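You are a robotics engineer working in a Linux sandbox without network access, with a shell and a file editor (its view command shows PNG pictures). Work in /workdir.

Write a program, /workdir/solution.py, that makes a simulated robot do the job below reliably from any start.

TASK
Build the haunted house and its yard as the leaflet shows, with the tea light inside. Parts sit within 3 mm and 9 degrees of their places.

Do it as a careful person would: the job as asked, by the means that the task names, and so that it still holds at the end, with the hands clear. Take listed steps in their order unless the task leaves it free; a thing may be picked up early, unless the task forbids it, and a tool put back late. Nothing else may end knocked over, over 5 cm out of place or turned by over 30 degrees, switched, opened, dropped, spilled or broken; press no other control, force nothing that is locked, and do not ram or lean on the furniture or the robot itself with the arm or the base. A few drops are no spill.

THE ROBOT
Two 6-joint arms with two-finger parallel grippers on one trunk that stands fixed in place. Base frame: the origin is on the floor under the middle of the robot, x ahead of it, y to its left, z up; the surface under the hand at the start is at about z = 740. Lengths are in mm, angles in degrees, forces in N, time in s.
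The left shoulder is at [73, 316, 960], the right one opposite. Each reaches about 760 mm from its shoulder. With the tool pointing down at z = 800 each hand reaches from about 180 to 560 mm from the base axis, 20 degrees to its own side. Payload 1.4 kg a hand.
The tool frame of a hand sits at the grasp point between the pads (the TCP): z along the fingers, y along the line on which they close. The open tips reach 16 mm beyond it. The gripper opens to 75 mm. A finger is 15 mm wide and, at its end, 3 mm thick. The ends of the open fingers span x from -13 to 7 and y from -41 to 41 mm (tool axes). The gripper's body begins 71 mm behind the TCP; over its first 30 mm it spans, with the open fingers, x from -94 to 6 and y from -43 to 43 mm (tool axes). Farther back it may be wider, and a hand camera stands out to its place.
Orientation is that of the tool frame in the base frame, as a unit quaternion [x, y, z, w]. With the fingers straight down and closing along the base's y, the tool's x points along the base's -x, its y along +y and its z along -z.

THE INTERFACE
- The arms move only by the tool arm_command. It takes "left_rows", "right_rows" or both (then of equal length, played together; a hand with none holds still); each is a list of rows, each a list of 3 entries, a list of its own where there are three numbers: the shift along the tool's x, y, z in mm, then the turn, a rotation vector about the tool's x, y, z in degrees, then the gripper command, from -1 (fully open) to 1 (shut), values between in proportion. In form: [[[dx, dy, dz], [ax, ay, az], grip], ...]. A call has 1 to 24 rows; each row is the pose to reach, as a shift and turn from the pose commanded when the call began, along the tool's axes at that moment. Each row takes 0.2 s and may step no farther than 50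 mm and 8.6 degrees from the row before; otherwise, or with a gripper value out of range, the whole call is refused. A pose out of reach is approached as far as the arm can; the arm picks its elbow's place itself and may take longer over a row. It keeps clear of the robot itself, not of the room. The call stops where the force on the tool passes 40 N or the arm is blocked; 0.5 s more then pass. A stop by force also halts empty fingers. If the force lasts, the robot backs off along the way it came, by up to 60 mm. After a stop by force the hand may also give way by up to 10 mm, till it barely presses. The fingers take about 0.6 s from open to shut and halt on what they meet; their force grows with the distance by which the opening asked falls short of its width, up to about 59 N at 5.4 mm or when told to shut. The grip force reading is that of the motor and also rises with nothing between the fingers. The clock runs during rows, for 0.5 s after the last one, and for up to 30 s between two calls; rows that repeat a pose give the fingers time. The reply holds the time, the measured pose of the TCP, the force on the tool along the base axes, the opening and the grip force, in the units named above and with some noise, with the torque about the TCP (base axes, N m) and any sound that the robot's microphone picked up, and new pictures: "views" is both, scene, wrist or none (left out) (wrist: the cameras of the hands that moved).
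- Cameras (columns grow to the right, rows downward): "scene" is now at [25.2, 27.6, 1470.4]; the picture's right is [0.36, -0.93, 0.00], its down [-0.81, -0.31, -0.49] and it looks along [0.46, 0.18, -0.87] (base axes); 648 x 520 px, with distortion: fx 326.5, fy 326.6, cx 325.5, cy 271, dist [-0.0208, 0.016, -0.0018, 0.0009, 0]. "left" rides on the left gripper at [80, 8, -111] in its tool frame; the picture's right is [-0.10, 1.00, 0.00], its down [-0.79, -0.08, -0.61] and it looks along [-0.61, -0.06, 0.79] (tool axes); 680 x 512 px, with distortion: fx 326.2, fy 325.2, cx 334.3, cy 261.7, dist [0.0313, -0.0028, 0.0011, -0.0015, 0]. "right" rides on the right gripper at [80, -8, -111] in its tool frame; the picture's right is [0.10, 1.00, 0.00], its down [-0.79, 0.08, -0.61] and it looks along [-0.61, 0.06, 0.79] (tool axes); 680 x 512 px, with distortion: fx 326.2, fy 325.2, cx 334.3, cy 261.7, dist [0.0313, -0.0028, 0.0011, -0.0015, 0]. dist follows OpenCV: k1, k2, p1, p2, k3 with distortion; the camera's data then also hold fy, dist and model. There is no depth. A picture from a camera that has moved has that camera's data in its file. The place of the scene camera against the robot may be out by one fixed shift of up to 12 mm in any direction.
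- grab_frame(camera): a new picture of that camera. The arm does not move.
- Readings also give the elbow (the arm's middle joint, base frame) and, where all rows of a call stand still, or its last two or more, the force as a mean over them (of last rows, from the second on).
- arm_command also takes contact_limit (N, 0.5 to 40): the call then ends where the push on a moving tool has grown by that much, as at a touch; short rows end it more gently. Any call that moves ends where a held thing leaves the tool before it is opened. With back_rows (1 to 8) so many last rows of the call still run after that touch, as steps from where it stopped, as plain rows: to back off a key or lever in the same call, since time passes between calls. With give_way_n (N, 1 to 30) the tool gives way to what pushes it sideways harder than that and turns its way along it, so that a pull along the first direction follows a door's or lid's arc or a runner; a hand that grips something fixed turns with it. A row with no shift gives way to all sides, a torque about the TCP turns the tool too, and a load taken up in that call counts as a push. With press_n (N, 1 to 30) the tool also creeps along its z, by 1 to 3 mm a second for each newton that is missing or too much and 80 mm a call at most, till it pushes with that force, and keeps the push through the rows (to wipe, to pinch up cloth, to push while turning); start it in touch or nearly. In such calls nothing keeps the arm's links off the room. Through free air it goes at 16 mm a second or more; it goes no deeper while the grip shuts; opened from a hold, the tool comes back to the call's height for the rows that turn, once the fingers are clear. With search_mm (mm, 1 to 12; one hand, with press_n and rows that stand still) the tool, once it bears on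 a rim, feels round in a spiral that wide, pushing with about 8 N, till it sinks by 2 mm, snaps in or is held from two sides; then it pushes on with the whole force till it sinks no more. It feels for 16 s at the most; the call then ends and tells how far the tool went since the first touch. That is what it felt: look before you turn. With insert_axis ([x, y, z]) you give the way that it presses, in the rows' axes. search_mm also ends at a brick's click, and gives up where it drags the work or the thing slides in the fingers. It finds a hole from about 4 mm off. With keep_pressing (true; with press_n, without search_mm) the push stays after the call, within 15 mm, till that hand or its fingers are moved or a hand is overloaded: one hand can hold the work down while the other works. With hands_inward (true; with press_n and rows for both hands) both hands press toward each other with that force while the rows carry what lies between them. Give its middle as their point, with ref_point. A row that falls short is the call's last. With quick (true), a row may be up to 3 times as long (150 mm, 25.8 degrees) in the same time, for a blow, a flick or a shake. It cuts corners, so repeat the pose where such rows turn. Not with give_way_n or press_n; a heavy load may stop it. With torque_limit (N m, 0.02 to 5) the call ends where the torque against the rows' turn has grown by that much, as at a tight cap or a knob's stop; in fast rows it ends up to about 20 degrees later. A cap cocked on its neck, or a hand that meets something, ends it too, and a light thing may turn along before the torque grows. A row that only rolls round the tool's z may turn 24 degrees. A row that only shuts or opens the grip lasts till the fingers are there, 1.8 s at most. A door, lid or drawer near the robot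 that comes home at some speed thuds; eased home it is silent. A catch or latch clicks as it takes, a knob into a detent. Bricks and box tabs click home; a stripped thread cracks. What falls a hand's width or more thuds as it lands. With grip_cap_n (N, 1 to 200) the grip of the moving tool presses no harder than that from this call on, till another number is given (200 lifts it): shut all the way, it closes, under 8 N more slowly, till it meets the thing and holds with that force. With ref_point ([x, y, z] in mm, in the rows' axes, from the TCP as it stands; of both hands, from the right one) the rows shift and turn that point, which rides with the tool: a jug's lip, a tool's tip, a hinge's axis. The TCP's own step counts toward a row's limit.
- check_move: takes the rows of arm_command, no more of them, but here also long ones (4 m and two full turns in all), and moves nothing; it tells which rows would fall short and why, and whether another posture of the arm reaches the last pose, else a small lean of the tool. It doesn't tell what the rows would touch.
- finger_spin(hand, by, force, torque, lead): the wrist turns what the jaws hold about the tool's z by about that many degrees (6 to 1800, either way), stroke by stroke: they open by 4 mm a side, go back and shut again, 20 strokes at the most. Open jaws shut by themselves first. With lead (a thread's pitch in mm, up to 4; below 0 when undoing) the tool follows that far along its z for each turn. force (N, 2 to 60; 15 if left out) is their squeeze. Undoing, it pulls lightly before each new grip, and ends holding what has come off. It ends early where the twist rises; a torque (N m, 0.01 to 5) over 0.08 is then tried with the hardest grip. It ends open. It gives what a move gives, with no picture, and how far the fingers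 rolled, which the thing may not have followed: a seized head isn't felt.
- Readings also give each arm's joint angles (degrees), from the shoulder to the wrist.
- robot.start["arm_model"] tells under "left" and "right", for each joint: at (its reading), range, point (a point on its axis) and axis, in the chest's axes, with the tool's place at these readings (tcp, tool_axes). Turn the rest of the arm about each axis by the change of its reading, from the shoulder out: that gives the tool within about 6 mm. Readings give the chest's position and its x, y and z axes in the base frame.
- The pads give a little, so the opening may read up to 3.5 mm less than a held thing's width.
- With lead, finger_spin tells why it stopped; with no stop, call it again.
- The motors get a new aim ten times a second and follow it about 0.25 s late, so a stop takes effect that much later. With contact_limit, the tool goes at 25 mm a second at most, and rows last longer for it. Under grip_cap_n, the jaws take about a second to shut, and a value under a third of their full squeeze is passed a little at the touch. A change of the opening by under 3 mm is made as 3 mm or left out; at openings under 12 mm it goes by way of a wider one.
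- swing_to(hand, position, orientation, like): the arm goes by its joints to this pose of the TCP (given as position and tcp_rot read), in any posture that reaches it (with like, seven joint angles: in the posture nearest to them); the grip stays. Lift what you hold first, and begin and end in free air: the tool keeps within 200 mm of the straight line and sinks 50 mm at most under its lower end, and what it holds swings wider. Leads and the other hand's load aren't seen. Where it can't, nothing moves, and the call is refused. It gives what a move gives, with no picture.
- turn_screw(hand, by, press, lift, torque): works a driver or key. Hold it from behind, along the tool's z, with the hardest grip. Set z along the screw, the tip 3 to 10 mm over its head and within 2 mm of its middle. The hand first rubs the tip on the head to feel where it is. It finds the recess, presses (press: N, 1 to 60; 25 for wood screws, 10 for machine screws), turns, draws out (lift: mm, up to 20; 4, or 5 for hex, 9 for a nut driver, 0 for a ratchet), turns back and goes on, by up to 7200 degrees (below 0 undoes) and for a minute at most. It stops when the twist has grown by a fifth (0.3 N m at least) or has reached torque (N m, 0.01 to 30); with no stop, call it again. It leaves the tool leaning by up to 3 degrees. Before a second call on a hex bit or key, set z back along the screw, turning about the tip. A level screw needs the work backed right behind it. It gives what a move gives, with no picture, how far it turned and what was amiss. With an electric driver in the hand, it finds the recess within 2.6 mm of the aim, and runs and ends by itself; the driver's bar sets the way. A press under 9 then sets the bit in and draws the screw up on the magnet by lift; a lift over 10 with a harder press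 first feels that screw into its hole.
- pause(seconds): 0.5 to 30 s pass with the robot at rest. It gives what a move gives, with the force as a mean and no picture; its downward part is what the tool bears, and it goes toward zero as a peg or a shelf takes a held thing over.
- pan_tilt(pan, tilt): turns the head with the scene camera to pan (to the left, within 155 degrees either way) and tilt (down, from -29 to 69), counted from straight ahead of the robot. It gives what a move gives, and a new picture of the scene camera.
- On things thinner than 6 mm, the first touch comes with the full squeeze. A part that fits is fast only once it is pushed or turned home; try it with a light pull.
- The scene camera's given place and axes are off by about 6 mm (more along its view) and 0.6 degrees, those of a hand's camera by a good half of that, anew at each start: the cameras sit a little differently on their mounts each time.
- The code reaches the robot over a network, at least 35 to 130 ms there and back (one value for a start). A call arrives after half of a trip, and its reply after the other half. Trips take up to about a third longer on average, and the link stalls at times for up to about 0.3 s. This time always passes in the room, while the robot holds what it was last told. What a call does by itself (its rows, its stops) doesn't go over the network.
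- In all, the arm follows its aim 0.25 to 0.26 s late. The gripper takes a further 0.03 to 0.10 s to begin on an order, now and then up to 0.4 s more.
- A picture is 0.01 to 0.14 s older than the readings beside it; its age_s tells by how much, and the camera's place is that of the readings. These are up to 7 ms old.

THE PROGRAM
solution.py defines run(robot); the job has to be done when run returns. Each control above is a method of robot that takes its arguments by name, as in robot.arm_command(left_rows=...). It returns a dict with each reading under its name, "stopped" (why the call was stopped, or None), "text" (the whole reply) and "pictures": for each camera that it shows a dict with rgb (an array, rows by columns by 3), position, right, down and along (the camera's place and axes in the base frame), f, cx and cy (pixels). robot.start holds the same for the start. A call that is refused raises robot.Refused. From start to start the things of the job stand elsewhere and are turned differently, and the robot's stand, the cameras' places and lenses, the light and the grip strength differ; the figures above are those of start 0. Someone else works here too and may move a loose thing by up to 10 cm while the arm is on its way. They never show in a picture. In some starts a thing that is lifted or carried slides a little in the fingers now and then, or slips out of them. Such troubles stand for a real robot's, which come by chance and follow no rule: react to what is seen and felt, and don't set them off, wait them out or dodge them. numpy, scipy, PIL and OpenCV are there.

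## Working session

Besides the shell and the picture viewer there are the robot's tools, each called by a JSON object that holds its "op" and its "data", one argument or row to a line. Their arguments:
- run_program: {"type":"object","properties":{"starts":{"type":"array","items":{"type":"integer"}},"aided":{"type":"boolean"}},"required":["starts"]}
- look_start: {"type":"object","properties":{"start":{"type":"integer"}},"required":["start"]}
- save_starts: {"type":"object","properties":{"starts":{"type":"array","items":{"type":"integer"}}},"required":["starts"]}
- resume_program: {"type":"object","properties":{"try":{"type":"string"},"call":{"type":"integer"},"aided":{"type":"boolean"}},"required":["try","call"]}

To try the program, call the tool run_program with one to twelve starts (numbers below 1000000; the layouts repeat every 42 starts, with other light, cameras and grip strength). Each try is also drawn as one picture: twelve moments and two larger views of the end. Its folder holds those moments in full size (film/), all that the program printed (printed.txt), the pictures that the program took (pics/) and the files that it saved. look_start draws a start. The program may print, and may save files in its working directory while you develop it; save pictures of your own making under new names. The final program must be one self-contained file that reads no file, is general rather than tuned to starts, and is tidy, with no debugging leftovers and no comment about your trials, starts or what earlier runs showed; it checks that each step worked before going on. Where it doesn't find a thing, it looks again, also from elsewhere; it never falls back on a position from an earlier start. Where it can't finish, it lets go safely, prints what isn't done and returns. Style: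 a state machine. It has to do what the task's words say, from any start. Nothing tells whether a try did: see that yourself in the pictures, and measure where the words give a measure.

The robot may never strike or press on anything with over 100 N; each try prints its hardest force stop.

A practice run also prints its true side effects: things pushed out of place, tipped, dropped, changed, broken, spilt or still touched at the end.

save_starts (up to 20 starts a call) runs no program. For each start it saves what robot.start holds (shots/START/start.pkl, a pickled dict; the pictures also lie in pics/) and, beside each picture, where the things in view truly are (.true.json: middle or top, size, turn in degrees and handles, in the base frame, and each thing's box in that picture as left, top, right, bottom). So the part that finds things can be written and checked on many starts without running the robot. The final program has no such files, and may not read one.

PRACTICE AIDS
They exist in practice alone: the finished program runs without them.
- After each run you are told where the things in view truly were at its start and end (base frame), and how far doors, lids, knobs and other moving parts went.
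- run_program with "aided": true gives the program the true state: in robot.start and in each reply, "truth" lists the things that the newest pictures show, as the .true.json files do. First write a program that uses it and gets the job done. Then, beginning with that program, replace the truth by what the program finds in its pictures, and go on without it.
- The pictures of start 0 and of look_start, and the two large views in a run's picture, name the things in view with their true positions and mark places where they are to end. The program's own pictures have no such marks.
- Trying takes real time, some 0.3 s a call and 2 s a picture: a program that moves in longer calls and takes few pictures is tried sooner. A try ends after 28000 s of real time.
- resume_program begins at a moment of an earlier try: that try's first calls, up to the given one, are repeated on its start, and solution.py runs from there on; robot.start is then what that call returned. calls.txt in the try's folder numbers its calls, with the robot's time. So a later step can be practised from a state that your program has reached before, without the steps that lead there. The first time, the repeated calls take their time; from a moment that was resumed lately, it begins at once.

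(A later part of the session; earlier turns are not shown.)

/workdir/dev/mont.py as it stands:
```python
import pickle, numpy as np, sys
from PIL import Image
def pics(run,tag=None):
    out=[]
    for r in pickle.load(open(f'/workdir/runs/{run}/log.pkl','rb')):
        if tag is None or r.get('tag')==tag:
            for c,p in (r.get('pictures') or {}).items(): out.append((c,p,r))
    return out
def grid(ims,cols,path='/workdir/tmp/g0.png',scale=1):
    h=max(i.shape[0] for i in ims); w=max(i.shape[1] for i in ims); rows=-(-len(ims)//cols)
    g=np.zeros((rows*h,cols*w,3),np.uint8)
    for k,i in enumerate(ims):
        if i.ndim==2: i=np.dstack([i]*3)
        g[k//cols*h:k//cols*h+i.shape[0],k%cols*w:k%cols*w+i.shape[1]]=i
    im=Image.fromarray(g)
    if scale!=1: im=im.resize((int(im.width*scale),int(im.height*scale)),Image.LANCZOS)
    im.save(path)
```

```bash
cd /workdir/dev; ./lg 035_start449 -g 'PRINT|hop|INSERT' | tail -70 | cut -c1-150; echo; ./lg 035_start438 0 200 -a | cut -c1-170 | head -150
```

```text
297#88 PRINT examine: the right roof board is not where it was
357#104 PRINT examine: the right roof board is not where it was
414#119 PRINT examine: the right roof board is not where it was
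460#130 PRINT examine: the right roof board is not where it was
474#133 PRINT not found: right roof board
478#136 hop tea light right grasp 24 cost 8.4 to stop right rack [-75.0 -62.0]
514#156 INSERT tea light right flat manner 0 FAIL 11s
528#170 INSERT tea light right flat manner 0 FAIL 11s
546#185 INSERT tea light right flat manner 0 FAIL 11s
549#187 PRINT fit: the tea light does not go in
569#203 INSERT tea light right flat manner 0 FAIL 11s
583#217 INSERT tea light right flat manner 0 FAIL 11s
601#232 INSERT tea light right flat manner 0 FAIL 11s
604#234 PRINT fit: the tea light does not go in
626#246 INSERT tea light right flat manner 0 OK 4s
639#253 hop tea light left grasp 5 cost 3.3 to place
671#272 INSERT tea light left recess manner -1 OK 7s
676#277 hop left wall left grasp 19 cost 4.2 to place
713#306 INSERT left wall left slot manner 1 OK 16s
718#311 hop right wall left grasp 10 cost 0.2 to place
762#342 INSERT right wall left slot manner 1 OK 14s
767#347 hop window gable left grasp 14 cost 8.6 to stop base [70.0 -96.0]
817#385 INSERT window gable left slot manner -1 FAIL 26s
833#401 INSERT window gable left slot manner -1 OK 12s
838#406 hop window gable right grasp 29 cost 3.4 to place
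878#433 INSERT window gable right lap manner 0 OK 19s
884#438 hop door gable left grasp 42 cost 2.2 to place
928#466 INSERT door gable left lap manner 0 OK 17s
934#471 hop ridge left grasp 13 cost 10.3 to stop left rack [-54.3 -120.0]
975#499 INSERT ridge left slot manner 1 FAIL 17s
990#514 INSERT ridge left slot manner 1 OK 10s
995#519 hop ridge left grasp 19 cost 2.4 to place
1028#539 INSERT ridge left lap manner 0 OK 9s
1033#544 hop left roof board right grasp 9 cost 8.2 to stop right rack [-75.0 -62.0]
1078#566 INSERT left roof board right flat manner 0 FAIL 12s
1093#580 INSERT left roof board right flat manner 0 FAIL 12s
1114#595 INSERT left roof board right flat manner 0 FAIL 13s
1117#597 PRINT fit: the left roof board does not go in
1138#612 INSERT left roof board right flat manner 0 FAIL 12s
1154#626 INSERT left roof board right flat manner 0 FAIL 12s
1173#641 INSERT left roof board right flat manner 0 FAIL 12s
1176#643 PRINT fit: the left roof board does not go in
1194#657 INSERT left roof board right flat manner 0 FAIL 12s
1209#671 INSERT left roof board right flat manner 0 FAIL 12s
1226#686 INSERT left roof board right flat manner 0 FAIL 12s
1230#688 PRINT fit: the left roof board does not go in
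1247#702 INSERT left roof board right flat manner 0 FAIL 12s
1262#716 INSERT left roof board right flat manner 0 FAIL 12s
1280#731 INSERT left roof board right flat manner 0 FAIL 11s
1283#733 PRINT fit: the left roof board does not go in
1311#749 INSERT left roof board right flat manner 0 FAIL 12s
1326#763 INSERT left roof board right flat manner 0 FAIL 12s
1351#779 INSERT left roof board right flat manner 0 FAIL 12s
1353#781 PRINT fit: the left roof board does not go in
1376#796 INSERT left roof board right flat manner 0 FAIL 12s
1391#810 INSERT left roof board right flat manner 0 FAIL 12s
1413#826 INSERT left roof board right flat manner 0 FAIL 11s
1415#828 PRINT fit: the left roof board does not go in
1436#842 INSERT left roof board right flat manner 0 OK 12s
1448#848 hop left roof board left grasp 36 cost 1.0 to place
1494#880 INSERT left roof board left pegs manner 1 OK 18s
1498#885 hop bat left grasp 15 cost 1.7 to place
1537#906 INSERT bat left lap manner 0 OK 8s
1541#910 hop forked tree left grasp 14 cost 5.8 to stop base [70.0 -96.0]
1585#942 INSERT forked tree left slot manner -1 OK 16s
1591#946 hop forked tree right grasp 23 cost 0.8 to place
1627#970 INSERT forked tree right slot manner -1 OK 12s
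1633#974 hop tall tree left grasp 38 cost 2.1 to place
1675#1000 INSERT tall tree left lap manner 0 OK 11s
1688#1006 PRINT Not done: right roof board, left gravestone, right gravestone, pumpkin, ghost, left fence, right fence

0#0 SURVEY tea light cpu 1
5#3 at base [448.7 -0.9 752.0] yaw 9.7 tilt 0.0
5#3 at left rack [470.5 270.8 752.0] yaw -90.4 tilt 0.0
5#3 at right rack [475.5 -283.3 752.0] yaw -89.3 tilt 0.0
5#3 at left roof board [404.6 -203.3 752.0] yaw -89.3 tilt 0.6
5#3 at right roof board [405.5 -295.7 751.8] yaw -89.5 tilt 0.3
5#3 at tea light [317.0 -396.5 748.7] yaw 0.2 tilt 6.7
5#3 CALIBRATE tea light cpu 7
38#20 EXAMINE tea light cpu 12
49#26 at base [460.8 21.2 751.9] yaw 10.8 tilt 0.0
49#26 at left rack [476.9 292.0 752.1] yaw -89.3 tilt 0.0
49#26 at right rack [492.5 -259.6 752.0] yaw -88.3 tilt 0.0
49#26 at left roof board [420.6 -182.0 752.7] yaw -88.3 tilt 0.5
49#26 at right roof board [423.4 -273.7 752.5] yaw -88.3 tilt 0.9
49#26 at tea light [336.3 -377.9 751.8] yaw 1.5 tilt 17.9
49#26 ARRANGE tea light cpu 16
49#26 hop tea light right grasp 4 cost 20.0 to stop base [-55.0 -62.0]
49#26 at base [460.8 21.2 751.9] yaw 10.8 tilt 0.0
49#26 at left rack [476.9 292.0 752.1] yaw -89.3 tilt 0.0
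49#26 at right rack [492.5 -259.6 752.0] yaw -88.3 tilt 0.0
49#26 at left roof board [420.6 -182.0 752.7] yaw -88.3 tilt 0.5
49#26 at right roof board [423.4 -273.7 752.5] yaw -88.3 tilt 0.9
49#26 at tea light [336.3 -377.9 751.8] yaw 1.5 tilt 17.9
49#26 PICK tea light cpu 48
81#28 r tea light: NO sh 0.43 am 34 su 5 d [-1.1 0.2 -0.8 0.3 0.2 -0.0]
81#28 PRINT pick: the tea light is not where it was
81#28 RECOVER tea light cpu 49
81#28 SURVEY tea light cpu 49
86#31 at base [460.6 21.1 751.8] yaw 10.9 tilt 0.0
86#31 at left rack [476.7 291.9 752.1] yaw -89.3 tilt 0.0
86#31 at right rack [492.8 -259.8 752.1] yaw -88.4 tilt 0.1
86#31 at left roof board [420.5 -182.1 752.7] yaw -88.3 tilt 0.5
86#31 at right roof board [423.4 -273.7 752.5] yaw -88.4 tilt 0.8
86#31 at tea light [336.5 -376.4 748.1] yaw 0.1 tilt 6.0
86#31 CALIBRATE tea light cpu 49
86#31 EXAMINE tea light cpu 49
86#32 strayed [] of ['left roof board', 'right roof board']
89#34 at base [460.6 21.0 751.8] yaw 10.8 tilt 0.0
89#34 at left rack [476.8 291.9 752.1] yaw -89.3 tilt 0.0
89#34 at right rack [492.7 -259.9 752.1] yaw -88.4 tilt 0.1
89#34 at left roof board [420.5 -182.1 752.7] yaw -88.3 tilt 0.5
89#34 at right roof board [423.3 -273.7 752.5] yaw -88.4 tilt 0.8
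89#34 at tea light [341.6 -376.2 747.1] yaw 0.1 tilt 26.3
89#34 ARRANGE tea light cpu 50
89#34 hop tea light right grasp 6 cost 20.2 to stop base [-55.0 -62.0]
89#34 at base [460.6 21.0 751.8] yaw 10.8 tilt 0.0
89#34 at left rack [476.8 291.9 752.1] yaw -89.3 tilt 0.0
89#34 at right rack [492.7 -259.9 752.1] yaw -88.4 tilt 0.1
89#34 at left roof board [420.5 -182.1 752.7] yaw -88.3 tilt 0.5
89#34 at right roof board [423.3 -273.7 752.5] yaw -88.4 tilt 0.8
89#34 at tea light [341.6 -376.2 747.1] yaw 0.1 tilt 26.3
89#34 PICK tea light cpu 50
97#40 drawn tea light True
97#40 CARRY tea light cpu 51
103#41 FIT tea light cpu 51
110#48 GLANCE press_home tea light aim [0.0 -0.0] read [0.8 0.5 0.2] seen [-0.8 0.2 0.5] state [-0.8 0.2 0.5 0.3 -0.7 -0.2]
110#48 INSERT tea light right flat manner 0 OK 4s
110#48 RELEASE tea light cpu 53
115#51 CHECK tea light cpu 53
115#51 EXAMINE tea light cpu 53
115#52 strayed [] of ['left roof board', 'right roof board']
120#54 at base [460.7 20.9 751.7] yaw 10.9 tilt 0.1
120#54 at left rack [476.7 291.7 752.1] yaw -89.3 tilt 0.0
120#54 at right rack [492.8 -260.0 752.2] yaw -88.3 tilt 0.1
120#54 at left roof board [420.5 -182.3 752.7] yaw -88.2 tilt 0.5
120#54 at right roof board [423.3 -273.9 752.6] yaw -88.3 tilt 0.7
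120#54 at tea light [418.6 -50.5 752.7] yaw 100.7 tilt 0.7
120#54 ARRANGE tea light cpu 55
126#56 r fingers: NO sh 0.46 am 42 su 0 d [0.0 -0.0 -0.0 0.0 0.0 -0.0]
128#58 r fingers: NO sh 0.39 am 35 su 0 d [0.0 0.0 0.0 0.0 0.0 0.0]
138#66 r fingers: NO sh 0.40 am 36 su 0 d [0.0 0.0 0.0 0.0 0.0 0.0]
138#66 at base [460.7 20.8 751.7] yaw 10.9 tilt 0.1
138#66 at left rack [476.7 291.7 752.1] yaw -89.3 tilt 0.0
138#66 at right rack [452.0 -243.3 752.0] yaw -88.3 tilt 0.0
138#66 at left roof board [379.0 -166.0 752.4] yaw -88.0 tilt 0.6
138#66 at right roof board [382.2 -257.5 752.2] yaw -88.1 tilt 0.8
138#66 at tea light [418.7 -50.6 752.5] yaw 100.7 tilt 0.8
138#66 EXAMINE tea light cpu 56
138#67 strayed [] of ['tea light']
144#71 at base [460.7 20.9 751.7] yaw 10.9 tilt 0.1
144#71 at left rack [476.7 291.8 752.1] yaw -89.3 tilt 0.0
144#71 at right rack [452.4 -244.0 752.0] yaw -88.4 tilt 0.0
144#71 at left roof board [380.7 -166.2 752.9] yaw -88.4 tilt 0.3
144#71 at right roof board [383.3 -258.0 752.6] yaw -88.5 tilt 0.6
144#71 at tea light [418.7 -50.5 752.5] yaw 100.7 tilt 0.8
144#71 ARRANGE tea light cpu 59
180#81 at base [407.5 20.9 752.0] yaw 11.3 tilt 0.0
180#81 at left rack [476.7 291.6 752.1] yaw -89.3 tilt 0.0
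180#81 at right rack [452.3 -244.1 752.0] yaw -88.4 tilt 0.0
180#81 at left roof board [380.6 -166.3 752.8] yaw -88.5 tilt 0.3
180#81 at right roof board [383.2 -258.1 752.6] yaw -88.5 tilt 0.6
180#81 at tea light [364.6 -51.6 752.9] yaw 100.9 tilt 0.7
180#81 EXAMINE tea light cpu 80
180#82 strayed [] of ['left roof board', 'right roof board']
198#90 at base [408.0 21.7 752.0] yaw 11.6 tilt 0.0
198#90 at left rack [476.6 292.0 752.1] yaw -89.2 tilt 0.0
198#90 at right rack [452.1 -245.2 752.0] yaw -88.3 tilt 0.0
198#90 at left roof board [380.4 -167.0 752.8] yaw -88.4 tilt 0.2
198#90 at right roof board [383.1 -258.7 752.7] yaw -88.5 tilt 0.6
198#90 at tea light [364.0 -50.4 751.9] yaw 100.9 tilt 0.5
198#90 ARRANGE tea light cpu 86
198#90 at base [408.0 21.7 752.0] yaw 11.6 tilt 0.0
198#90 at left rack [476.6 292.0 752.1] yaw -89.2 tilt 0.0
198#90 at right rack [452.1 -245.2 752.0] yaw -88.3 tilt 0.0
198#90 at left roof board [380.4 -167.0 752.8] yaw -88.4 tilt 0.2
198#90 at right roof board [383.1 -258.7 752.7] yaw -88.5 tilt 0.6
198#90 at tea light [364.0 -50.4 751.9] yaw 100.9 tilt 0.5
198#90 PLAN tea light cpu 95
198#90 hop tea light left grasp 45 cost 3.3 to place
198#90 PICK tea light cpu 98
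221#96 drawn tea light True
221#96 CARRY tea light cpu 99
225#97 FIT tea light cpu 99
232#104 GLANCE land tea light aim [0.0 -2.0] read [0.5 -2.6 -3.1] seen [0.9 -2.8 -2.5] state [0.9 -2.5 8.6 -9.4 -0.4 0.1]
235#107 GLANCE press_home tea light aim [0.0 -2.0] read [-0.4 1.4 -4.3] seen [-0.1 0.7 -3.4] state [0.1 0.7 4.7 -0.3 0.3 0.4]
239#110 GLANCE press_home tea light aim [0.0 -2.0] read [-0.4 1.3 -3.8] seen [-0.3 0.8 -3.2] state [-0.1 0.8 4.7 0.4 0.2 0.4]
243#113 GLANCE press_home tea light aim [0.0 -2.0] read [-0.8 -0.0 -4.3] seen [0.0 -0.3 -3.3] state [0.2 -0.3 4.7 0.2 0.1 0.4]
243#113 INSERT tea light left recess manner 1 FAIL 14s
246#115 drawn tea light True
252#124 GLANCE land tea light aim [0.0 -2.0] read [-0.1 -0.8 -2.7] seen [0.3 -1.3 -2.1] state [0.3 -1.0 8.9 -9.2 -0.1 -0.0]
256#127 GLANCE press_home tea light aim [0.0 -2.0] read [-1.2 1.2 -4.0] seen [-0.2 0.8 -3.2] state [-0.1 0.8 4.9 -0.2 0.6 0.2]
260#130 GLANCE press_home tea light aim [0.0 -2.0] read [-0.3 1.9 -4.0] seen [-0.4 0.8 -3.0] state [-0.3 0.8 4.8 0.4 0.3 0.3]
264#133 GLANCE press_home tea light aim [0.0 -2.0] read [-0.5 1.2 -4.2] seen [-0.3 0.3 -3.1] state [-0.1 0.3 4.8 0.3 0.1 0.4]
264#133 INSERT tea light left recess manner 1 FAIL 16s
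266#135 drawn tea light True
276#143 GLANCE land tea light aim [0.0 -2.0] read [-0.8 -0.9 -3.8] seen [-0.3 -1.4 -3.3] state [-0.3 -1.1 7.7 -9.2 0.3 -0.1]
280#146 GLANCE press_home tea light aim [0.0 -2.0] read [-0.5 1.6 -3.8] seen [0.3 0.6 -3.1] state [0.4 0.6 5.0 -0.5 0.2 0.3]
284#149 GLANCE press_home tea light aim [0.0 -2.0] read [0.2 1.7 -3.7] seen [0.3 0.5 -3.1] state [0.4 0.5 4.9 -0.0 -0.5 0.4]
288#152 GLANCE press_home tea light aim [0.0 -2.0] read [0.1 0.3 -3.7] seen [0.5 -0.4 -3.1] state [0.6 -0.4 4.9 0.1 -0.3 0.3]
288#152 INSERT tea light left recess manner 1 FAIL 14s
291#154 drawn tea light True
292#155 PRINT fit: the tea light does not go in
292#155 RECOVER tea light cpu 109
292#155 CALIBRATE tea light cpu 109
292#155 EXAMINE tea light cpu 109
301#159 at base [408.2 21.8 751.9] yaw 11.5 tilt 0.1
301#159 at left rack [476.4 292.2 752.2] yaw -89.2 tilt 0.0
301#159 at right rack [452.2 -245.3 752.0] yaw -88.5 tilt 0.0
301#159 at left roof board [380.2 -167.6 753.4] yaw -88.4 tilt 0.4
301#159 at right roof board [382.7 -258.5 752.8] yaw -88.7 tilt 0.2
301#159 at tea light [365.3 54.0 767.0] yaw 11.3 tilt 8.6
301#159 CARRY tea light cpu 112
304#160 FIT tea light cpu 112
313#168 GLANCE land tea light aim [0.0 -2.0] read [-0.7 -2.3 -4.3] seen [-0.3 -1.9 -4.9] state [-0.4 1.6 6.1 9.0 0.4 0.2]
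316#171 GLANCE press_home tea light aim [0.0 -2.0] read [-0.5 0.9 -4.4] seen [-0.1 0.7 -3.6] state [-0.1 -0.7 4.5 0.6 -0.5 -0.1]
320#174 GLANCE press_home tea light aim [0.0 -2.0] read [-0.2 0.4 -4.4] seen [-0.0 0.5 -3.7] state [-0.2 -0.5 4.4 0.3 -0.4 0.3]
324#177 GLANCE press_home tea light aim [0.0 -2.0] read [-0.1 0.7 -4.6] seen [0.3 0.5 -3.6] state [0.2 -0.5 4.5 0.4 -0.4 0.2]
324#177 INSERT tea light left recess manner -1 FAIL 15s
327#179 drawn tea light True
332#187 GLANCE land tea light aim [0.0 -2.0] read [-1.9 -3.3 -2.9] seen [-1.9 -3.0 -3.1] state [-1.8 2.8 7.9 9.0 0.6 -0.2]
```

```bash
cd /workdir/dev; cat src/60_planning.py
```

```text
# --------------------------------------------------------------------------
# Planning: which hand takes a piece, how, and whether it is set down on the way
# --------------------------------------------------------------------------

BACK_OFF, HOVER = 32.0, 13.0  # from a grasp along the fingers; over a joint
TAKING_GAP, LEAVING_GAP = 17.0, 9.5  # how much wider than the piece the jaws open
STOP_COST, SLIDE_COST, FLIP_COST, MARGINAL, NO_WAY = 5.0, 4.0, 4.0, 25.0, 75.0
RACK_SHIFTS = [(x, y) for x in (-39, -22, 22, 39) for y in (-15, 0, 15)] + [(-32, 28), (-32, -28)]  # it stays near its place
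LATER = 0.93  # what a step's cost counts for, against the step before it
OUTLIERS = block((-94, 6), (-46, 46), (-66,)) + block((95,), (-22, 22), (-105,)) + block((-80, -8), (-36, 36), (-170,))
LAY_BYS = [Spot(board, flat(x, y, 0, yaw), "flat", 0) for board, places in (
    ("base", [(55, -62, 90), (0, -62, 90), (-55, -62, 90), (72, -50, 0), (72, 45, 0)]),
    ("right rack", [(x, y, yaw) for y, yaw in ((-62, 0), (-45, 90)) for x in (-75, -38, 0, 38, 75)])) for x, y, yaw in places]


class NoWay(Trouble):
    """A piece cannot be moved as the boards now lie."""


def strain(margin, least, ample):
    """Cost of a small margin: nothing if it is ample, infinite below the least."""
    return np.where(margin < least, np.inf, 4 * np.clip((ample - margin) / (ample - least), 0, 1)**2)


def jaw_gap(grasp, taking):
    return min(grasp.width + (TAKING_GAP if taking else LEAVING_GAP), FULL_OPENING)


class Station:
    """One hand with one piece at one pose: what each grasp costs there.

    Each grasp may be used in a few manners: when taking, with the plate leaning by its play in the slot;
    when leaving, hooked in from either side.
    """

    def __init__(self, room, name, hand, spot, pose, taking):
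        self.room, self.name, self.hand, self.spot, self.pose, self.taking = room, name, hand, spot, pose, taking
        self.grasps, self.board = GRASPS[kind_of(name)], room.poses.get(spot.board, np.eye(4))
        if taking:
            self.manners = (0.0, 2.5, -2.5) if spot.joint == "slot" else (0.0,)
        else:
            self.manners = (0,) if spot.joint in ("lap", "flat") else (1, -1)
        self.tightness = np.full((len(self.grasps), len(self.manners)), np.nan)

    @cached_property
    def tools(self):
        """Tool poses in the room, by grasp, manner and moment."""
        grips, mouth, tools = np.array([grasp.pose for grasp in self.grasps]), shift(z=self.spot.stroke), []
        for manner in self.manners:
            seat = self.board @ self.pose @ turn(0, manner * self.taking)
            moments = [seat @ grips, seat @ grips @ shift(z=-BACK_OFF), seat @ mouth @ shift(z=HOVER) @ grips]
            if manner and not self.taking:
                edge, draw, lean = hooking(self.spot.joint, manner)
                moments += [seat @ mouth @ leaning(edge, lean, offset) @ grips
                            for offset in ((0, 0, -2), (0, -3 * draw, HOVER))]
            tools.append(np.stack(moments, 1))
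        return np.stack(tools, 1)

    def reach_after(self, move):
        """Cost of the reach, by grasp and manner, if the board were moved so."""
        postures = self.room.belief.postures(self.hand, move @ self.tools)
        least = slack(postures).min(2)
        from_trunk = box_distance(apply(forward(self.hand, np.nan_to_num(postures)), OUTLIERS), ROBOT_BOXES[0]).min((2, 3))
        return (strain(least, 0.3 if self.taking else 1.3, 9.0) + MARGINAL * (least < 2) + strain(from_trunk, 9, 26)
                + np.abs(self.manners) * self.taking * 0.6)

    @cached_property
    def reach(self):
        return self.reach_after(np.eye(4))

    def costs(self, move=None):
        """Cost of each grasp in its best manner; too low for those not yet measured."""
        reach = self.reach if move is None else self.reach_after(move)
        return (reach + np.where(np.isnan(self.tightness), 0, self.tightness)).min(1)

    def measure(self, index):
        """Work out how much room a grasp leaves round the hand and the arm."""
        if np.isnan(self.tightness[index, 0]):
            tools = self.tools[index]
            least = self.room.emptied().clearance(self.hand, tools.reshape(-1, 4, 4), jaw_gap(self.grasps[index], self.taking),
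                                                  [self.name], alone=True).reshape(len(tools), -1).min(1)
            self.tightness[index] = strain(least, 0.4, 1.5) if self.spot.joint == "recess" else strain(least, 2.0, 9.0)

    def manner(self, index, failed=()):
        self.measure(index)
        return self.manners[(self.reach[index] + self.tightness[index] + 6 * np.isin(self.manners, failed)).argmin()]


@dataclass
class Hop:
    """A piece is taken at one station and left at another."""
    cost: float
    index: int  # of the grasp
    start: Station
    end: Station


def best_hop(pairs, bar=NO_WAY, tried=()):
    """The cheapest hop between pairs of stations, each pair with an extra cost; rather not a grasp already tried."""
    def totals(start, end, extra):
        habit = [grasp.cost + 2.0 * tried.count((start.hand, i)) for i, grasp in enumerate(start.grasps)]
        return start.costs() + end.costs() + extra + habit

    pairs = [pair for pair in pairs if pair[0].hand == pair[1].hand and np.isfinite(pair[0].costs()).any()]
    table = np.array([totals(*pair) for pair in pairs] or [[np.inf]])
    while table.min() < bar:
        row, index = np.unravel_index(table.argmin(), table.shape)
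        start, end, extra = pairs[row]
        end.measure(index)
        if np.isfinite(end.costs()[index]):
            start.measure(index)
        cost = totals(start, end, extra)[index]
        if cost <= table[row, index]:
            return Hop(cost, index, start, end)
        table[row, index] = cost
    return None


class Ways:
    """The ways to take a piece to its place: directly, or by setting it down once where it can be held anew."""

    def __init__(self, room, spots, name):
        self.room, self.spots, self.name, source = room, spots, name, spots[name]
        source = replace(source, place=inv(room.poses.get(source.board, np.eye(4))) @ room.poses[name])
        self.source = self.stations(source, source.place, True)
        self.goal = [station for pose in poses_at(LEAFLET[name], name) for station in self.stations(LEAFLET[name], pose, False)]

    def stations(self, spot, pose, taking):
        return [Station(self.room, self.name, hand, spot, pose, taking) for hand in SIDE]

    def to_goal(self, starts):
        """A plate keeps the face that it showed in its rack to the front, if that comes cheap."""
        return [(start, end, FLIP_COST * (self.name not in LOOSE and end.pose[:3, 0] @ end.spot.place[:3, 0] < 0))
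                for start in starts for end in self.goal]

    def stops(self):
        """Free spots where the piece can be set down for a while, those that both hands reach well first."""
        room, name = self.room, self.name
        taken = [spot for other, spot in self.spots.items() if other != name]
        spots = LAY_BYS if name in LOOSE else [
            spot for owner, spot in [*LEAFLET.items(), *STOCK.items()]
            if spot.joint == "slot" and spot is not LEAFLET[name] and spot not in taken and half_foot(owner) >= half_foot(name)
            and (spot.board == "base" or owner == name or name not in TOP_HEAVY)]
        for spot in sorted(spots, key=lambda spot: norm((room.poses[spot.board] @ spot.place)[:2, 3] - (330, 0))):
            for pose in poses_at(spot, name):
                skin = apply(room.poses[spot.board] @ pose, SKINS[kind_of(name)]) + (0, 0, 4)
                if room.distances(skin, [name, spot.board]).min() > 3:
                    yield spot, pose

    def by_stop(self, tried=(), bar=NO_WAY, onward=True):
        """The best hop to a stop. A thing that is to stay there a while is rather not left on the base."""
        best = None
        for spot, pose in self.stops():
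            extra = STOP_COST * (4 if spot.board == "base" and not onward else 1)
            first = best_hop(itertools.product(self.source, self.stations(spot, pose, False), [extra]), bar, tried)
            rest = first and onward and best_hop(self.to_goal(self.stations(spot, pose, True)), bar - first.cost)
            if rest or first and not onward:
                best = replace(first, cost=first.cost + (rest.cost if rest else 0))
                bar = best.cost - 1
                if bar < STOP_COST + 2.5:
                    break
        return best

    def best(self, tried=()):
        """The first hop of the best way, with the cost of the whole way; None if there is none."""
        direct = best_hop(self.to_goal(self.source), tried=tried)
        if direct and direct.cost < STOP_COST + 3 or not (self.served(self.source) and self.served(self.goal)):
            return direct
        return self.by_stop(tried, direct.cost - 1 if direct else NO_WAY) or direct

    @staticmethod
    def served(stations, bar=NO_WAY):
        """Whether any grasp will do at one end of the way."""
        return best_hop(((station, station, 0) for station in stations), 2 * bar) is not None

    def estimate(self, moves):
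        """A quick and hopeful guess of the cost, if some boards were moved."""
        def by_hand(stations):
            costs = [station.costs(moves.get(station.spot.board)) for station in stations]
            return np.reshape(costs, (-1, len(SIDE), len(costs[0]))).min(0)

        habit = np.array([grasp.cost for grasp in self.source[0].grasps])
        source, goal = by_hand(self.source) + habit, by_hand(self.goal)
        return min((source + goal).min(), STOP_COST + 2 + min(source.min(), NO_WAY) + min((goal + habit).min(), NO_WAY))


def footprint(name, pose):
    box = SHAPES[kind_of(name)][0].box
    return apply(pose, block(box[:, 0], box[:, 1], (0,)))[[0, 2, 3, 1], :2]


def apart(a, b):
    """The widest gap between two convex outlines along one of their sides' normals; negative if they overlap."""
    normals = unit(np.vstack([np.roll(outline, 1, 0) - outline for outline in (a, b)])) @ [[0, 1], [-1, 0]]
    a, b = a @ normals.T, b @ normals.T
    return np.maximum(a.min(0) - b.max(0), b.min(0) - a.max(0)).max()


@dataclass
class Slide:
    """A board is drawn over the table to a new pose."""
    cost: float
    board: str
    goal: np.ndarray


class Planner:
    def __init__(self, belief, spots):
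        self.belief, self.spots, self.slid, self.homes = belief, spots, Counter(), {}

    def lying(self):
        """The loose things that are neither built in nor in a hand."""
        return [name for name in LOOSE if self.belief.things[name].parent is None and self.belief.pose(name)[2, 3] > 0]

    def next_hop(self, name, tried, aside=False):
        ways = Ways(Room(self.belief), self.spots, name)
        hop = ways.by_stop(tried, onward=False) if aside else ways.best(tried)
        if hop is None:
            raise NoWay(f"no way to move the {name}")
        return hop

    def end_for(self, hop, misfits):
        """Where a held piece goes, and in which manner.

        As planned if that is still free, in reach and has not failed twice; else to its place or to a stop.
        """
        ways, hand = Ways(Room(self.belief), self.spots, hop.end.name), hop.end.hand
        stops = (station for spot, pose in ways.stops() for station in ways.stations(spot, pose, False))
        blocked = self.in_the_way(ways.name) and LEAFLET[ways.name]
        for end in itertools.chain(ways.stations(hop.end.spot, hop.end.pose, False), ways.goal, stops):
            failed = [manner for spot, manner in misfits if spot is end.spot]
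            if end.hand == hand and len(failed) < 2 and end.spot is not blocked:
                end.measure(hop.index)
                if np.isfinite(end.costs()[hop.index]):
                    return end, end.manner(hop.index, failed)
        return hop.end, hop.end.manner(hop.index)

    def in_the_way(self, name):
        """A loose thing that lies where this piece is to go, or None."""
        room = Room(self.belief)
        skin = apply(room.poses["base"] @ LEAFLET[name].place, SKINS[kind_of(name)])
        for other in (other for other in self.lying() if other != name):
            if room.distances(skin + (0, 0, 15), [thing for thing in room.poses if thing != other]).min() < 8:
                return other
        return None

    def all_ways(self, room, todo):
        """The ways for the pieces still to do, each in the room as it will be at its turn."""
        spots, ways = self.spots, []
        for name in todo:
            ways.append(Ways(room, spots, name))
            room, spots = room.with_poses({name: room.poses["base"] @ LEAFLET[name].place}), spots | {name: LEAFLET[name]}
        return ways

    def passing(self, board, goal):
        """A board's outlines on its way to a pose."""
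        return [footprint(board, pose) for pose in ramp(self.belief.pose(board), goal, 3)]

    def swept(self, slide):
        """The loose things that a sliding board would meet. Those laid on it, or level on a rack, ride along."""
        riders = [name for name in Room(self.belief).lying_on(slide.board) if self.spots[name].board == slide.board
                  or slide.board in RACKS and tilt_of(self.belief.pose(name)) < 6]
        return [name for name in self.lying() if name not in riders and min(
            apart(outline, footprint(name, self.belief.pose(name))) for outline in self.passing(slide.board, slide.goal)) < 6]

    def slides(self, board, origin, shifts, turns, front):
        """The slides on which a board neither meets another nor leaves the table; a rack keeps the base's way free."""
        here, slides = self.belief.pose(board), []
        others = [footprint(name, self.belief.pose(name)) for name in BOARDS if name != board]
        if board in RACKS and not self.slid["base"]:
            others += [footprint("base", shift(x) @ self.belief.pose("base")) for x in (-90, -180)]
        least = [min(6.0, apart(footprint(board, here), other)) - 0.1 for other in others]
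        for (x, y), yaw in itertools.product(shifts, turns):
            goal = flat(origin[0, 3] + x, origin[1, 3] + y, TOP, heading(origin) + yaw)
            slide = Slide(SLIDE_COST * (1 + 3 * self.slid[board]), board, goal)
            if goal[0, 3] > front + 50 and all(apart(outline, other) > room for outline in self.passing(board, goal)
                                               for other, room in zip(others, least)):
                overhang, (distance, angle) = max(0.0, front + 110 - goal[0, 3]), gap(here, goal)
                slide.cost += STOP_COST * len(self.swept(slide)) + distance / 60 + angle / 20 + overhang / 15
                slides.append(slide)
        return slides

    def handle(self, slide):
        """The best way to hold a board all along a slide: by itself or by a plate that stands in it."""
        room, best = Room(self.belief), None
        rooms = room, room.moved(slide.board, slide.goal)
        handles = [name for name in self.belief.children(slide.board) if self.spots[name].joint == "slot" and name not in TOP_HEAVY]
        if slide.board == "base" and self.spots["tea light"] is not LEAFLET["tea light"]:
            handles = ["base"]
        for name in handles:
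            spot = Spot(slide.board, inv(room.poses[slide.board]) @ room.poses[name], "flat", 0)
            pairs = [(*(Station(each, name, hand, spot, spot.place, True) for each in rooms), norm(spot.place[:2, 3]) / 60)
                     for hand in SIDE]
            best = best_hop(pairs, best.cost if best else NO_WAY) or best
        return best

    def best_slide(self, slides, ways, costs, todo):
        """The slide that makes the rest of the job cheapest, its next steps above all; None if the board is best left."""
        weights = LATER ** np.arange(len(todo))
        room, best, bar, hardest = Room(self.belief), None, weights @ costs, np.argsort(-weights * costs)
        guesses = [slide.cost + sum(weights[i] * ways[i].estimate({slide.board: slide.goal @ inv(room.poses[slide.board])})
                                    for i in hardest[:7]) for slide in slides]
        judged = []
        for slide in (slides[i] for i in np.argsort(guesses)):
            if len(judged) == (3 if bar < NO_WAY / 2 else 8):
                break
            if any(gap(slide.goal, goal)[0] + 1.5 * gap(slide.goal, goal)[1] < 38 for goal in judged):
                continue
            if self.handle(slide):
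                judged.append(slide.goal)
                total, after = slide.cost, self.all_ways(room.moved(slide.board, slide.goal), todo)
                for i in hardest:
                    total += weights[i] * self.cost(after[i]) if total < bar else 0
                if total < bar:
                    best, bar = slide, total
        return best

    def cost(self, ways):
        hop = ways.best()
        return hop.cost if hop else NO_WAY * (3 - ways.served(ways.source) - ways.served(ways.goal))

    def rack_slide(self, todo, front):
        """A slide that brings a piece from the edge of the arms' reach well into it, or None."""
        room = Room(self.belief)
        ways = self.all_ways(room, todo)
        for rack in (rack for rack in RACKS if self.slid[rack] < 3):
            on_rack = self.belief.children(rack) + room.lying_on(rack)
            if any(way.name in on_rack and not way.served(way.source, MARGINAL) for way in ways):
                slides = self.slides(rack, self.homes.setdefault(rack, room.poses[rack]), RACK_SHIFTS, range(-14, 15, 7), front)
                slide = self.best_slide(slides, ways, [self.cost(way) for way in ways], todo)
                if slide:
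                    return slide
        return None

    def base_slide(self, todo, front):
        """A slide of the base that is worth while, or None."""
        ways = self.all_ways(Room(self.belief), todo)
        costs = [self.cost(way) for way in ways]
        if self.slid["base"] > 3 or max(costs) < 12 + 10 * self.slid["base"]:
            return None
        shifts = itertools.product(range(60, -220, -30), range(-60, 61, 20))
        return self.best_slide(self.slides("base", self.belief.pose("base"), shifts, range(-20, 21, 10), front), ways, costs, todo)
```

```bash
cd /workdir/dev; ./lg 035_start438 150 290 -m | cut -c1-170 | head -150; grep -n -i "tea" src/20_models.py src/25_bodies.py src/28_kit.py
```

```text
288#150 l follow<wigglex13 w 36.3 state [0.2 0.3 4.2 0.2 -0.0 0.5] edge [0.0 0.3 -3.7]
288#152 GLANCE press_home tea light aim [0.0 -2.0] read [0.1 0.3 -3.7] seen [0.5 -0.4 -3.1] state [0.6 -0.4 4.9 0.1 -0.3 0.3]
288#152 INSERT tea light left recess manner 1 FAIL 14s
289#153 l slide<back_outx2 w 36.3 state [-0.3 0.1 5.3 0.1 0.0 -0.0] edge [-0.3 0.1 -2.6]
291#154 l slide<risex4 w 36.4 state [-0.7 0.6 20.5 0.1 0.0 -0.2] edge [-0.6 0.6 12.5]
291#154 drawn tea light True
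292#155 l slide<back_outx5 w 36.4 state [-1.1 -2.2 23.1 -8.7 -0.4 -0.4] edge [-1.0 -2.4 12.2]
292#155 PRINT fit: the tea light does not go in
292#155 RECOVER tea light cpu 109
292#155 CALIBRATE tea light cpu 109
292#155 EXAMINE tea light cpu 109
296#156 r travel<gox13 w 13.0
301#158 r travel<gox17 w 13.0
301#159 CARRY tea light cpu 112
304#160 l travel<gox5 w 36.4
304#160 FIT tea light cpu 112
309#161 r travel<post_watcherx18 w 13.0
310#164 l slide<hoverx2 w 36.4 state [-1.4 2.5 13.1 9.2 0.5 0.0] edge [-1.4 -2.8 2.0]
311#165 l slide<settlex2 w 36.4 state [-1.0 2.3 13.7 9.2 0.4 -0.0] edge [-1.0 -2.5 2.7]
313#166 l slide<landx4 w 36.4 state [-0.8 2.0 6.7 9.1 0.4 0.2] edge [-0.7 -2.3 -4.3]
313#168 GLANCE land tea light aim [0.0 -2.0] read [-0.7 -2.3 -4.3] seen [-0.3 -1.9 -4.9] state [-0.4 1.6 6.1 9.0 0.4 0.2]
316#169 l follow<rightx12 w 36.3 state [-0.2 -1.2 3.7 0.2 -0.1 -0.2] edge [-0.3 1.2 -4.4]
316#171 GLANCE press_home tea light aim [0.0 -2.0] read [-0.5 0.9 -4.4] seen [-0.1 0.7 -3.6] state [-0.1 -0.7 4.5 0.6 -0.5 -0.1]
320#172 l follow<wigglex13 w 36.3 state [-0.4 -0.4 3.6 0.1 -0.1 0.4] edge [-0.3 0.4 -4.4]
320#174 GLANCE press_home tea light aim [0.0 -2.0] read [-0.2 0.4 -4.4] seen [-0.0 0.5 -3.7] state [-0.2 -0.5 4.4 0.3 -0.4 0.3]
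324#175 l follow<wigglex13 w 36.4 state [-0.2 -0.7 3.4 0.0 -0.0 0.3] edge [-0.1 0.7 -4.6]
324#177 GLANCE press_home tea light aim [0.0 -2.0] read [-0.1 0.7 -4.6] seen [0.3 0.5 -3.6] state [0.2 -0.5 4.5 0.4 -0.4 0.2]
324#177 INSERT tea light left recess manner -1 FAIL 15s
326#178 l slide<back_outx2 w 36.3 state [0.5 -0.8 4.6 -0.2 -0.0 -0.2] edge [0.4 0.8 -3.4]
327#179 l slide<risex4 w 36.4 state [0.7 -0.4 19.8 -0.1 -0.1 -0.2] edge [0.7 0.4 11.8]
327#179 drawn tea light True
328#180 l slide<back_outx4 w 36.4 state [-0.8 3.3 22.5 8.7 0.1 0.1] edge [-0.8 -3.6 11.7]
330#183 l slide<hoverx2 w 36.4 state [-1.4 1.6 13.6 9.0 0.5 0.1] edge [-1.4 -1.8 2.6]
331#184 l slide<settlex2 w 36.4 state [-0.9 2.0 13.2 9.0 0.5 -0.0] edge [-0.9 -2.3 2.2]
332#185 l slide<landx3 w 36.4 state [-2.0 3.0 8.1 9.2 0.6 -0.0] edge [-2.0 -3.3 -2.9]
332#187 GLANCE land tea light aim [0.0 -2.0] read [-1.9 -3.3 -2.9] seen [-1.9 -3.0 -3.1] state [-1.8 2.8 7.9 9.0 0.6 -0.2]
336#188 l follow<rightx12 w 36.3 state [-0.7 -1.1 4.0 0.5 -0.5 -0.1] edge [-0.7 1.1 -4.1]
336#190 GLANCE press_home tea light aim [0.0 -2.0] read [-0.8 1.0 -4.1] seen [-0.3 0.4 -3.5] state [-0.2 -0.4 4.8 0.7 -0.7 -0.2]
340#191 l follow<wigglex13 w 36.3 state [-0.4 -0.3 3.5 -0.1 -0.1 0.3] edge [-0.3 0.3 -4.4]
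340#193 GLANCE press_home tea light aim [0.0 -2.0] read [-0.3 0.3 -4.4] seen [-0.2 0.4 -3.5] state [-0.3 -0.4 4.5 0.1 -0.3 0.3]
344#194 l follow<wigglex13 w 36.3 state [0.2 -1.0 3.8 -0.1 -0.1 0.5] edge [0.4 1.0 -4.2]
344#196 GLANCE press_home tea light aim [0.0 -2.0] read [0.4 1.0 -4.2] seen [0.2 0.6 -3.6] state [0.0 -0.6 4.5 0.2 -0.4 0.4]
344#196 INSERT tea light left recess manner -1 FAIL 15s
345#197 l slide<back_outx2 w 36.4 state [-0.1 1.3 4.6 0.0 -0.0 -0.2] edge [-0.1 -1.3 -3.4]
347#198 l slide<risex4 w 36.4 state [-1.4 1.3 20.7 0.2 0.1 -0.2] edge [-1.5 -1.3 12.7]
347#198 drawn tea light True
348#199 l slide<back_outx4 w 36.4 state [-0.4 3.2 22.1 9.3 0.4 0.1] edge [-0.3 -3.4 11.0]
350#200 r travel<post_watcherx5 w 13.0
352#203 l slide<hoverx2 w 36.4 state [-2.1 3.4 12.3 9.3 0.4 0.1] edge [-2.1 -3.6 1.2]
353#204 l slide<settlex2 w 36.4 state [0.2 0.9 13.7 8.5 -0.1 -0.3] edge [0.1 -1.1 2.9]
354#205 l slide<landx4 w 36.4 state [-1.0 1.3 6.8 9.0 0.1 0.1] edge [-0.9 -1.6 -4.2]
354#207 GLANCE land tea light aim [0.0 -2.0] read [-0.5 -1.1 -4.2] seen [-0.0 -1.5 -4.2] state [-0.0 1.3 6.7 8.9 -0.1 0.1]
358#208 l follow<rightx12 w 36.3 state [1.1 -1.5 3.6 0.1 -0.3 -0.1] edge [1.0 1.5 -4.4]
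358#210 l tea light: NO sh 0.50 am 16 su 0 d [0.1 -0.1 0.1 0.0 -0.1 0.0]
358#210 GLANCE press_home tea light aim [0.0 -2.0] read [0.9 1.4 -4.4] seen [0.2 0.7 -3.4] state [0.2 -0.7 4.7 0.2 -0.3 0.0]
362#211 l follow<wigglex13 w 36.3 state [-0.7 -2.0 3.5 -0.3 -0.2 0.4] edge [-0.6 2.0 -4.5]
362#213 GLANCE press_home tea light aim [0.0 -2.0] read [-0.5 1.9 -4.4] seen [0.2 1.1 -3.3] state [0.0 -1.1 4.6 -0.2 -0.1 0.6]
366#214 l follow<wigglex13 w 36.3 state [0.8 -0.3 3.8 -0.4 -0.3 0.4] edge [0.9 0.3 -4.1]
366#216 GLANCE press_home tea light aim [0.0 -2.0] read [1.2 0.5 -4.1] seen [0.4 0.3 -3.3] state [0.3 -0.3 4.7 -0.3 -0.2 0.5]
366#216 INSERT tea light left recess manner -1 FAIL 15s
367#217 l slide<back_outx2 w 36.4 state [1.0 -0.5 4.3 -0.4 -0.3 0.1] edge [1.0 0.5 -3.6]
368#218 l slide<risex4 w 36.4 state [0.6 0.4 19.9 -0.2 -0.3 0.1] edge [0.6 -0.4 12.0]
368#218 drawn tea light True
370#219 l slide<back_outx5 w 36.4 state [-0.8 1.9 21.3 8.8 0.2 0.1] edge [-0.7 -2.1 10.4]
370#219 PRINT fit: the tea light does not go in
370#219 RECOVER tea light cpu 123
370#219 CALIBRATE tea light cpu 123
370#219 EXAMINE tea light cpu 123
376#221 r travel<gox25 w 13.0
381#223 r travel<gox14 w 13.0
381#224 CARRY tea light cpu 125
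386#225 l travel<gox18 w 36.4
386#225 FIT tea light cpu 125
390#226 r travel<post_watcherx9 w 13.0
392#229 l slide<insertx5 w 36.4 state [1.0 -0.6 0.3 -0.2 -0.4 -0.1]
393#230 l follow<insertx4 w 36.4 state [0.8 -0.5 -0.0 -0.3 -0.3 -0.0]
393#232 GLANCE press_home tea light aim [0.0 -0.0] read [0.9 -0.4 0.0] seen [1.4 -1.1 0.3] state [1.4 -1.1 0.3 0.1 -0.1 0.1]
393#232 INSERT tea light left flat manner 0 OK 3s
393#232 RELEASE tea light cpu 127
394#233 l relax<let_gox2 w 36.4
395#234 l jaws<let_gox2 w 47.5
398#235 l slide<withdrawx7 w 47.5
398#235 CHECK tea light cpu 127
398#235 EXAMINE tea light cpu 127
398#236 strayed [] of ['left roof board', 'right roof board']
401#237 l travel<parkx13 w 47.5
404#238 r travel<gox11 w 13.0
404#239 PLAN tea light cpu 130
404#239 hop tea light left grasp 25 cost 3.3 to place
404#239 PICK tea light cpu 133
412#240 r travel<parkx11 w 13.0
416#241 l travel<gox14 w 55.4
418#243 l slide<take_holdx6 w 55.4
420#245 l jaws<take_holdx2 w 36.3
422#246 l slide<risex4 w 36.3
422#246 drawn tea light True
422#246 CARRY tea light cpu 134
425#247 l travel<gox15 w 36.3
425#247 FIT tea light cpu 134
429#248 r travel<post_watcherx12 w 13.0
429#249 r tea light: NO sh 0.28 am 9 su 0 d [0.2 0.0 0.5 0.0 0.0 -0.0]
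431#251 l slide<hoverx2 w 36.3 state [-0.6 -1.4 13.2 -9.0 0.3 -0.1] edge [-0.6 -1.6 2.3]
432#252 l slide<landx3 w 36.3 state [-1.3 -0.5 7.5 -8.6 0.4 0.0] edge [-1.3 -0.7 -3.3]
432#254 GLANCE land tea light aim [0.0 -2.0] read [-1.2 -0.6 -3.3] seen [-1.3 -0.4 -1.8] state [-1.3 -0.2 9.0 -8.5 1.4 -0.0]
436#255 l follow<rightx12 w 36.1 state [-0.9 1.2 1.1 -0.7 0.2 -0.1] edge [-0.9 1.2 -7.1]
436#257 r tea light: NO sh 0.17 am 3 su 18 d [0.7 1.6 4.6 -0.0 0.7 -0.0]
436#257 GLANCE press_home tea light aim [0.0 -2.0] read [-0.7 0.5 -7.1] seen [-0.6 -0.0 -6.9] state [-0.6 -0.0 1.5 -1.0 0.5 0.1]
436#257 INSERT tea light left recess manner 1 OK 6s
436#257 RELEASE tea light cpu 137
437#258 l relax<let_gox2 w 36.1
438#259 l jaws<let_gox2 w 47.2
440#260 l slide<withdrawx6 w 47.2
440#260 CHECK tea light cpu 137
440#261 offset tea light [0.5 1.0]
440#261 EXAMINE left wall cpu 137
440#262 strayed [] of ['left roof board', 'right roof board']
440#262 PLAN left wall cpu 138
440#262 hop left wall left grasp 15 cost 0.0 to place
440#262 PICK left wall cpu 139
450#264 l travel<gox33 w 21.2
450#265 l fingers: NO sh 0.45 am 41 su 0 d [0.0 0.0 -0.0 -0.0 0.0 0.0]
452#266 l slide<take_holdx7 w 21.2
452#267 l fingers: NO sh 0.49 am 46 su 0 d [0.0 -0.0 0.0 -0.0 0.0 -0.0]
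454#268 l jaws<take_holdx2 w 3.1
455#269 l slide<risex5 w 3.1
455#269 drawn left wall True
455#269 CARRY left wall cpu 140
458#270 r travel<parkx12 w 13.0
467#272 l travel<gox34 w 3.1
467#272 FIT left wall cpu 140
474#273 r travel<post_watcherx23 w 13.0
475#276 l slide<hoverx2 w 3.1 state [1.7 1.0 9.9 -15.4 -0.1 0.1] edge [1.7 0.9 1.7]
476#277 l slide<settlex2 w 3.1 state [-0.3 -1.1 11.7 -15.8 0.1 -0.1] edge [-0.3 -1.2 3.5]
478#278 l slide<landx4 w 3.1 state [1.4 -0.6 8.3 -15.7 -0.4 0.0] edge [1.4 -0.7 0.1]
478#280 GLANCE land left wall aim [0.0 -2.0] read [1.7 -0.9 0.3] seen [1.3 -2.0 0.8] state [1.3 -2.0 9.1 -15.8 -0.0 -0.1]
481#281 l follow<hookx10 w 3.1 state [0.6 2.3 7.9 -15.3 -0.2 0.3] edge [0.6 2.2 -0.3]
481#283 GLANCE hook left wall aim [0.0 -2.0] read [0.7 2.1 -0.3] seen [0.8 0.3 0.4] state [0.8 0.4 8.6 -15.6 0.1 0.1]
484#284 l follow<rightx12 w 3.1 state [-0.1 1.4 1.1 -0.1 -0.1 -0.1] edge [-0.1 1.4 -6.6]
484#286 GLANCE press_home left wall aim [0.0 -2.0] read [0.1 1.1 -6.5] seen [-0.3 0.4 -6.8] state [-0.3 0.4 0.9 -0.3 0.2 -0.5]
484#286 INSERT left wall left slot manner 1 OK 11s
484#286 RELEASE left wall cpu 145
486#287 l relax<let_gox2 w 3.1
487#288 l jaws<let_gox2 w 13.1
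490#289 l slide<withdrawx8 w 13.1
490#289 CHECK left wall cpu 145
490#290 offset left wall [1.2 0.5]
490#290 EXAMINE right wall cpu 145
src/25_bodies.py:8:SHAPES["tea light"] = [Prism(circle(0, 0, 19, 32), 0, 18, "lit", burnt=False),
src/28_kit.py:32:LOOSE, TOP_HEAVY = ROOFS + ("tea light",), ("forked tree", "tall tree", "bat")
src/28_kit.py:35:    "tea light": Spot("base", flat(*HOUSE, -RECESS_DEPTH, 0), "recess", RECESS_DEPTH),
src/28_kit.py:57:    if kind_of(name) == "tea light":
src/28_kit.py:118:GRASPS["tea light"] = side_grasps(0, 0, RECESS_DEPTH + 0.5, dict.fromkeys(range(0, 180, 30), 38), range(-30, 31, 15))
```

```bash
cd /workdir/dev; python3 show.py 035_start438 27:tea 33:tea 102 103:tea 104:tea 112:tea 113:tea 111:tea plain=1 2>&1 | tail -3; grep -n "grab_frame" ../runs/035_start438/calls.txt | sed -n 10,50p | tr '\n' ';'
```

```text
    G=[int(c[0]) for c in calls if c[-1] in('grab_frame','pan_tilt')]; f=pics[G.index(n)-len(G)]
                                                                              ~~~~~~~^^^
ValueError: 27 is not in list
22:22 41.3 s grab_frame;24:24 44.8 s grab_frame;26:26 48.8 s grab_frame;28:28 80.8 s grab_frame;31:31 86.0 s grab_frame;32:32 86.4 s grab_frame;34:34 89.3 s grab_frame;36:36 91.7 s grab_frame;38:38 93.8 s grab_frame;43:43 106.9 s grab_frame;44:44 107.2 s grab_frame;47:47 110.4 s grab_frame;48:48 110.5 s grab_frame;52:52 114.9 s grab_frame;54:54 119.7 s grab_frame;56:56 126.2 s grab_frame;58:58 128.3 s grab_frame;66:66 137.7 s grab_frame;67:67 138.1 s grab_frame;69:69 140.8 s grab_frame;71:71 144.1 s grab_frame;73:73 170.4 s grab_frame;75:75 172.4 s grab_frame;81:81 180.5 s grab_frame;82:82 180.9 s grab_frame;85:85 187.2 s grab_frame;87:87 190.7 s grab_frame;90:90 198.5 s grab_frame;92:92 215.1 s grab_frame;94:94 217.2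 s grab_frame;99:99 228.6 s grab_frame;100:100 228.9 s grab_frame;103:103 231.5 s grab_frame;104:104 231.6 s grab_frame;106:106 235.2 s grab_frame;107:107 235.3 s grab_frame;109:109 239.0 s grab_frame;110:110 239.1 s grab_frame;112:112 242.9 s grab_frame;113:113 243.0 s grab_frame;117:117 247.4 s grab_frame;
```

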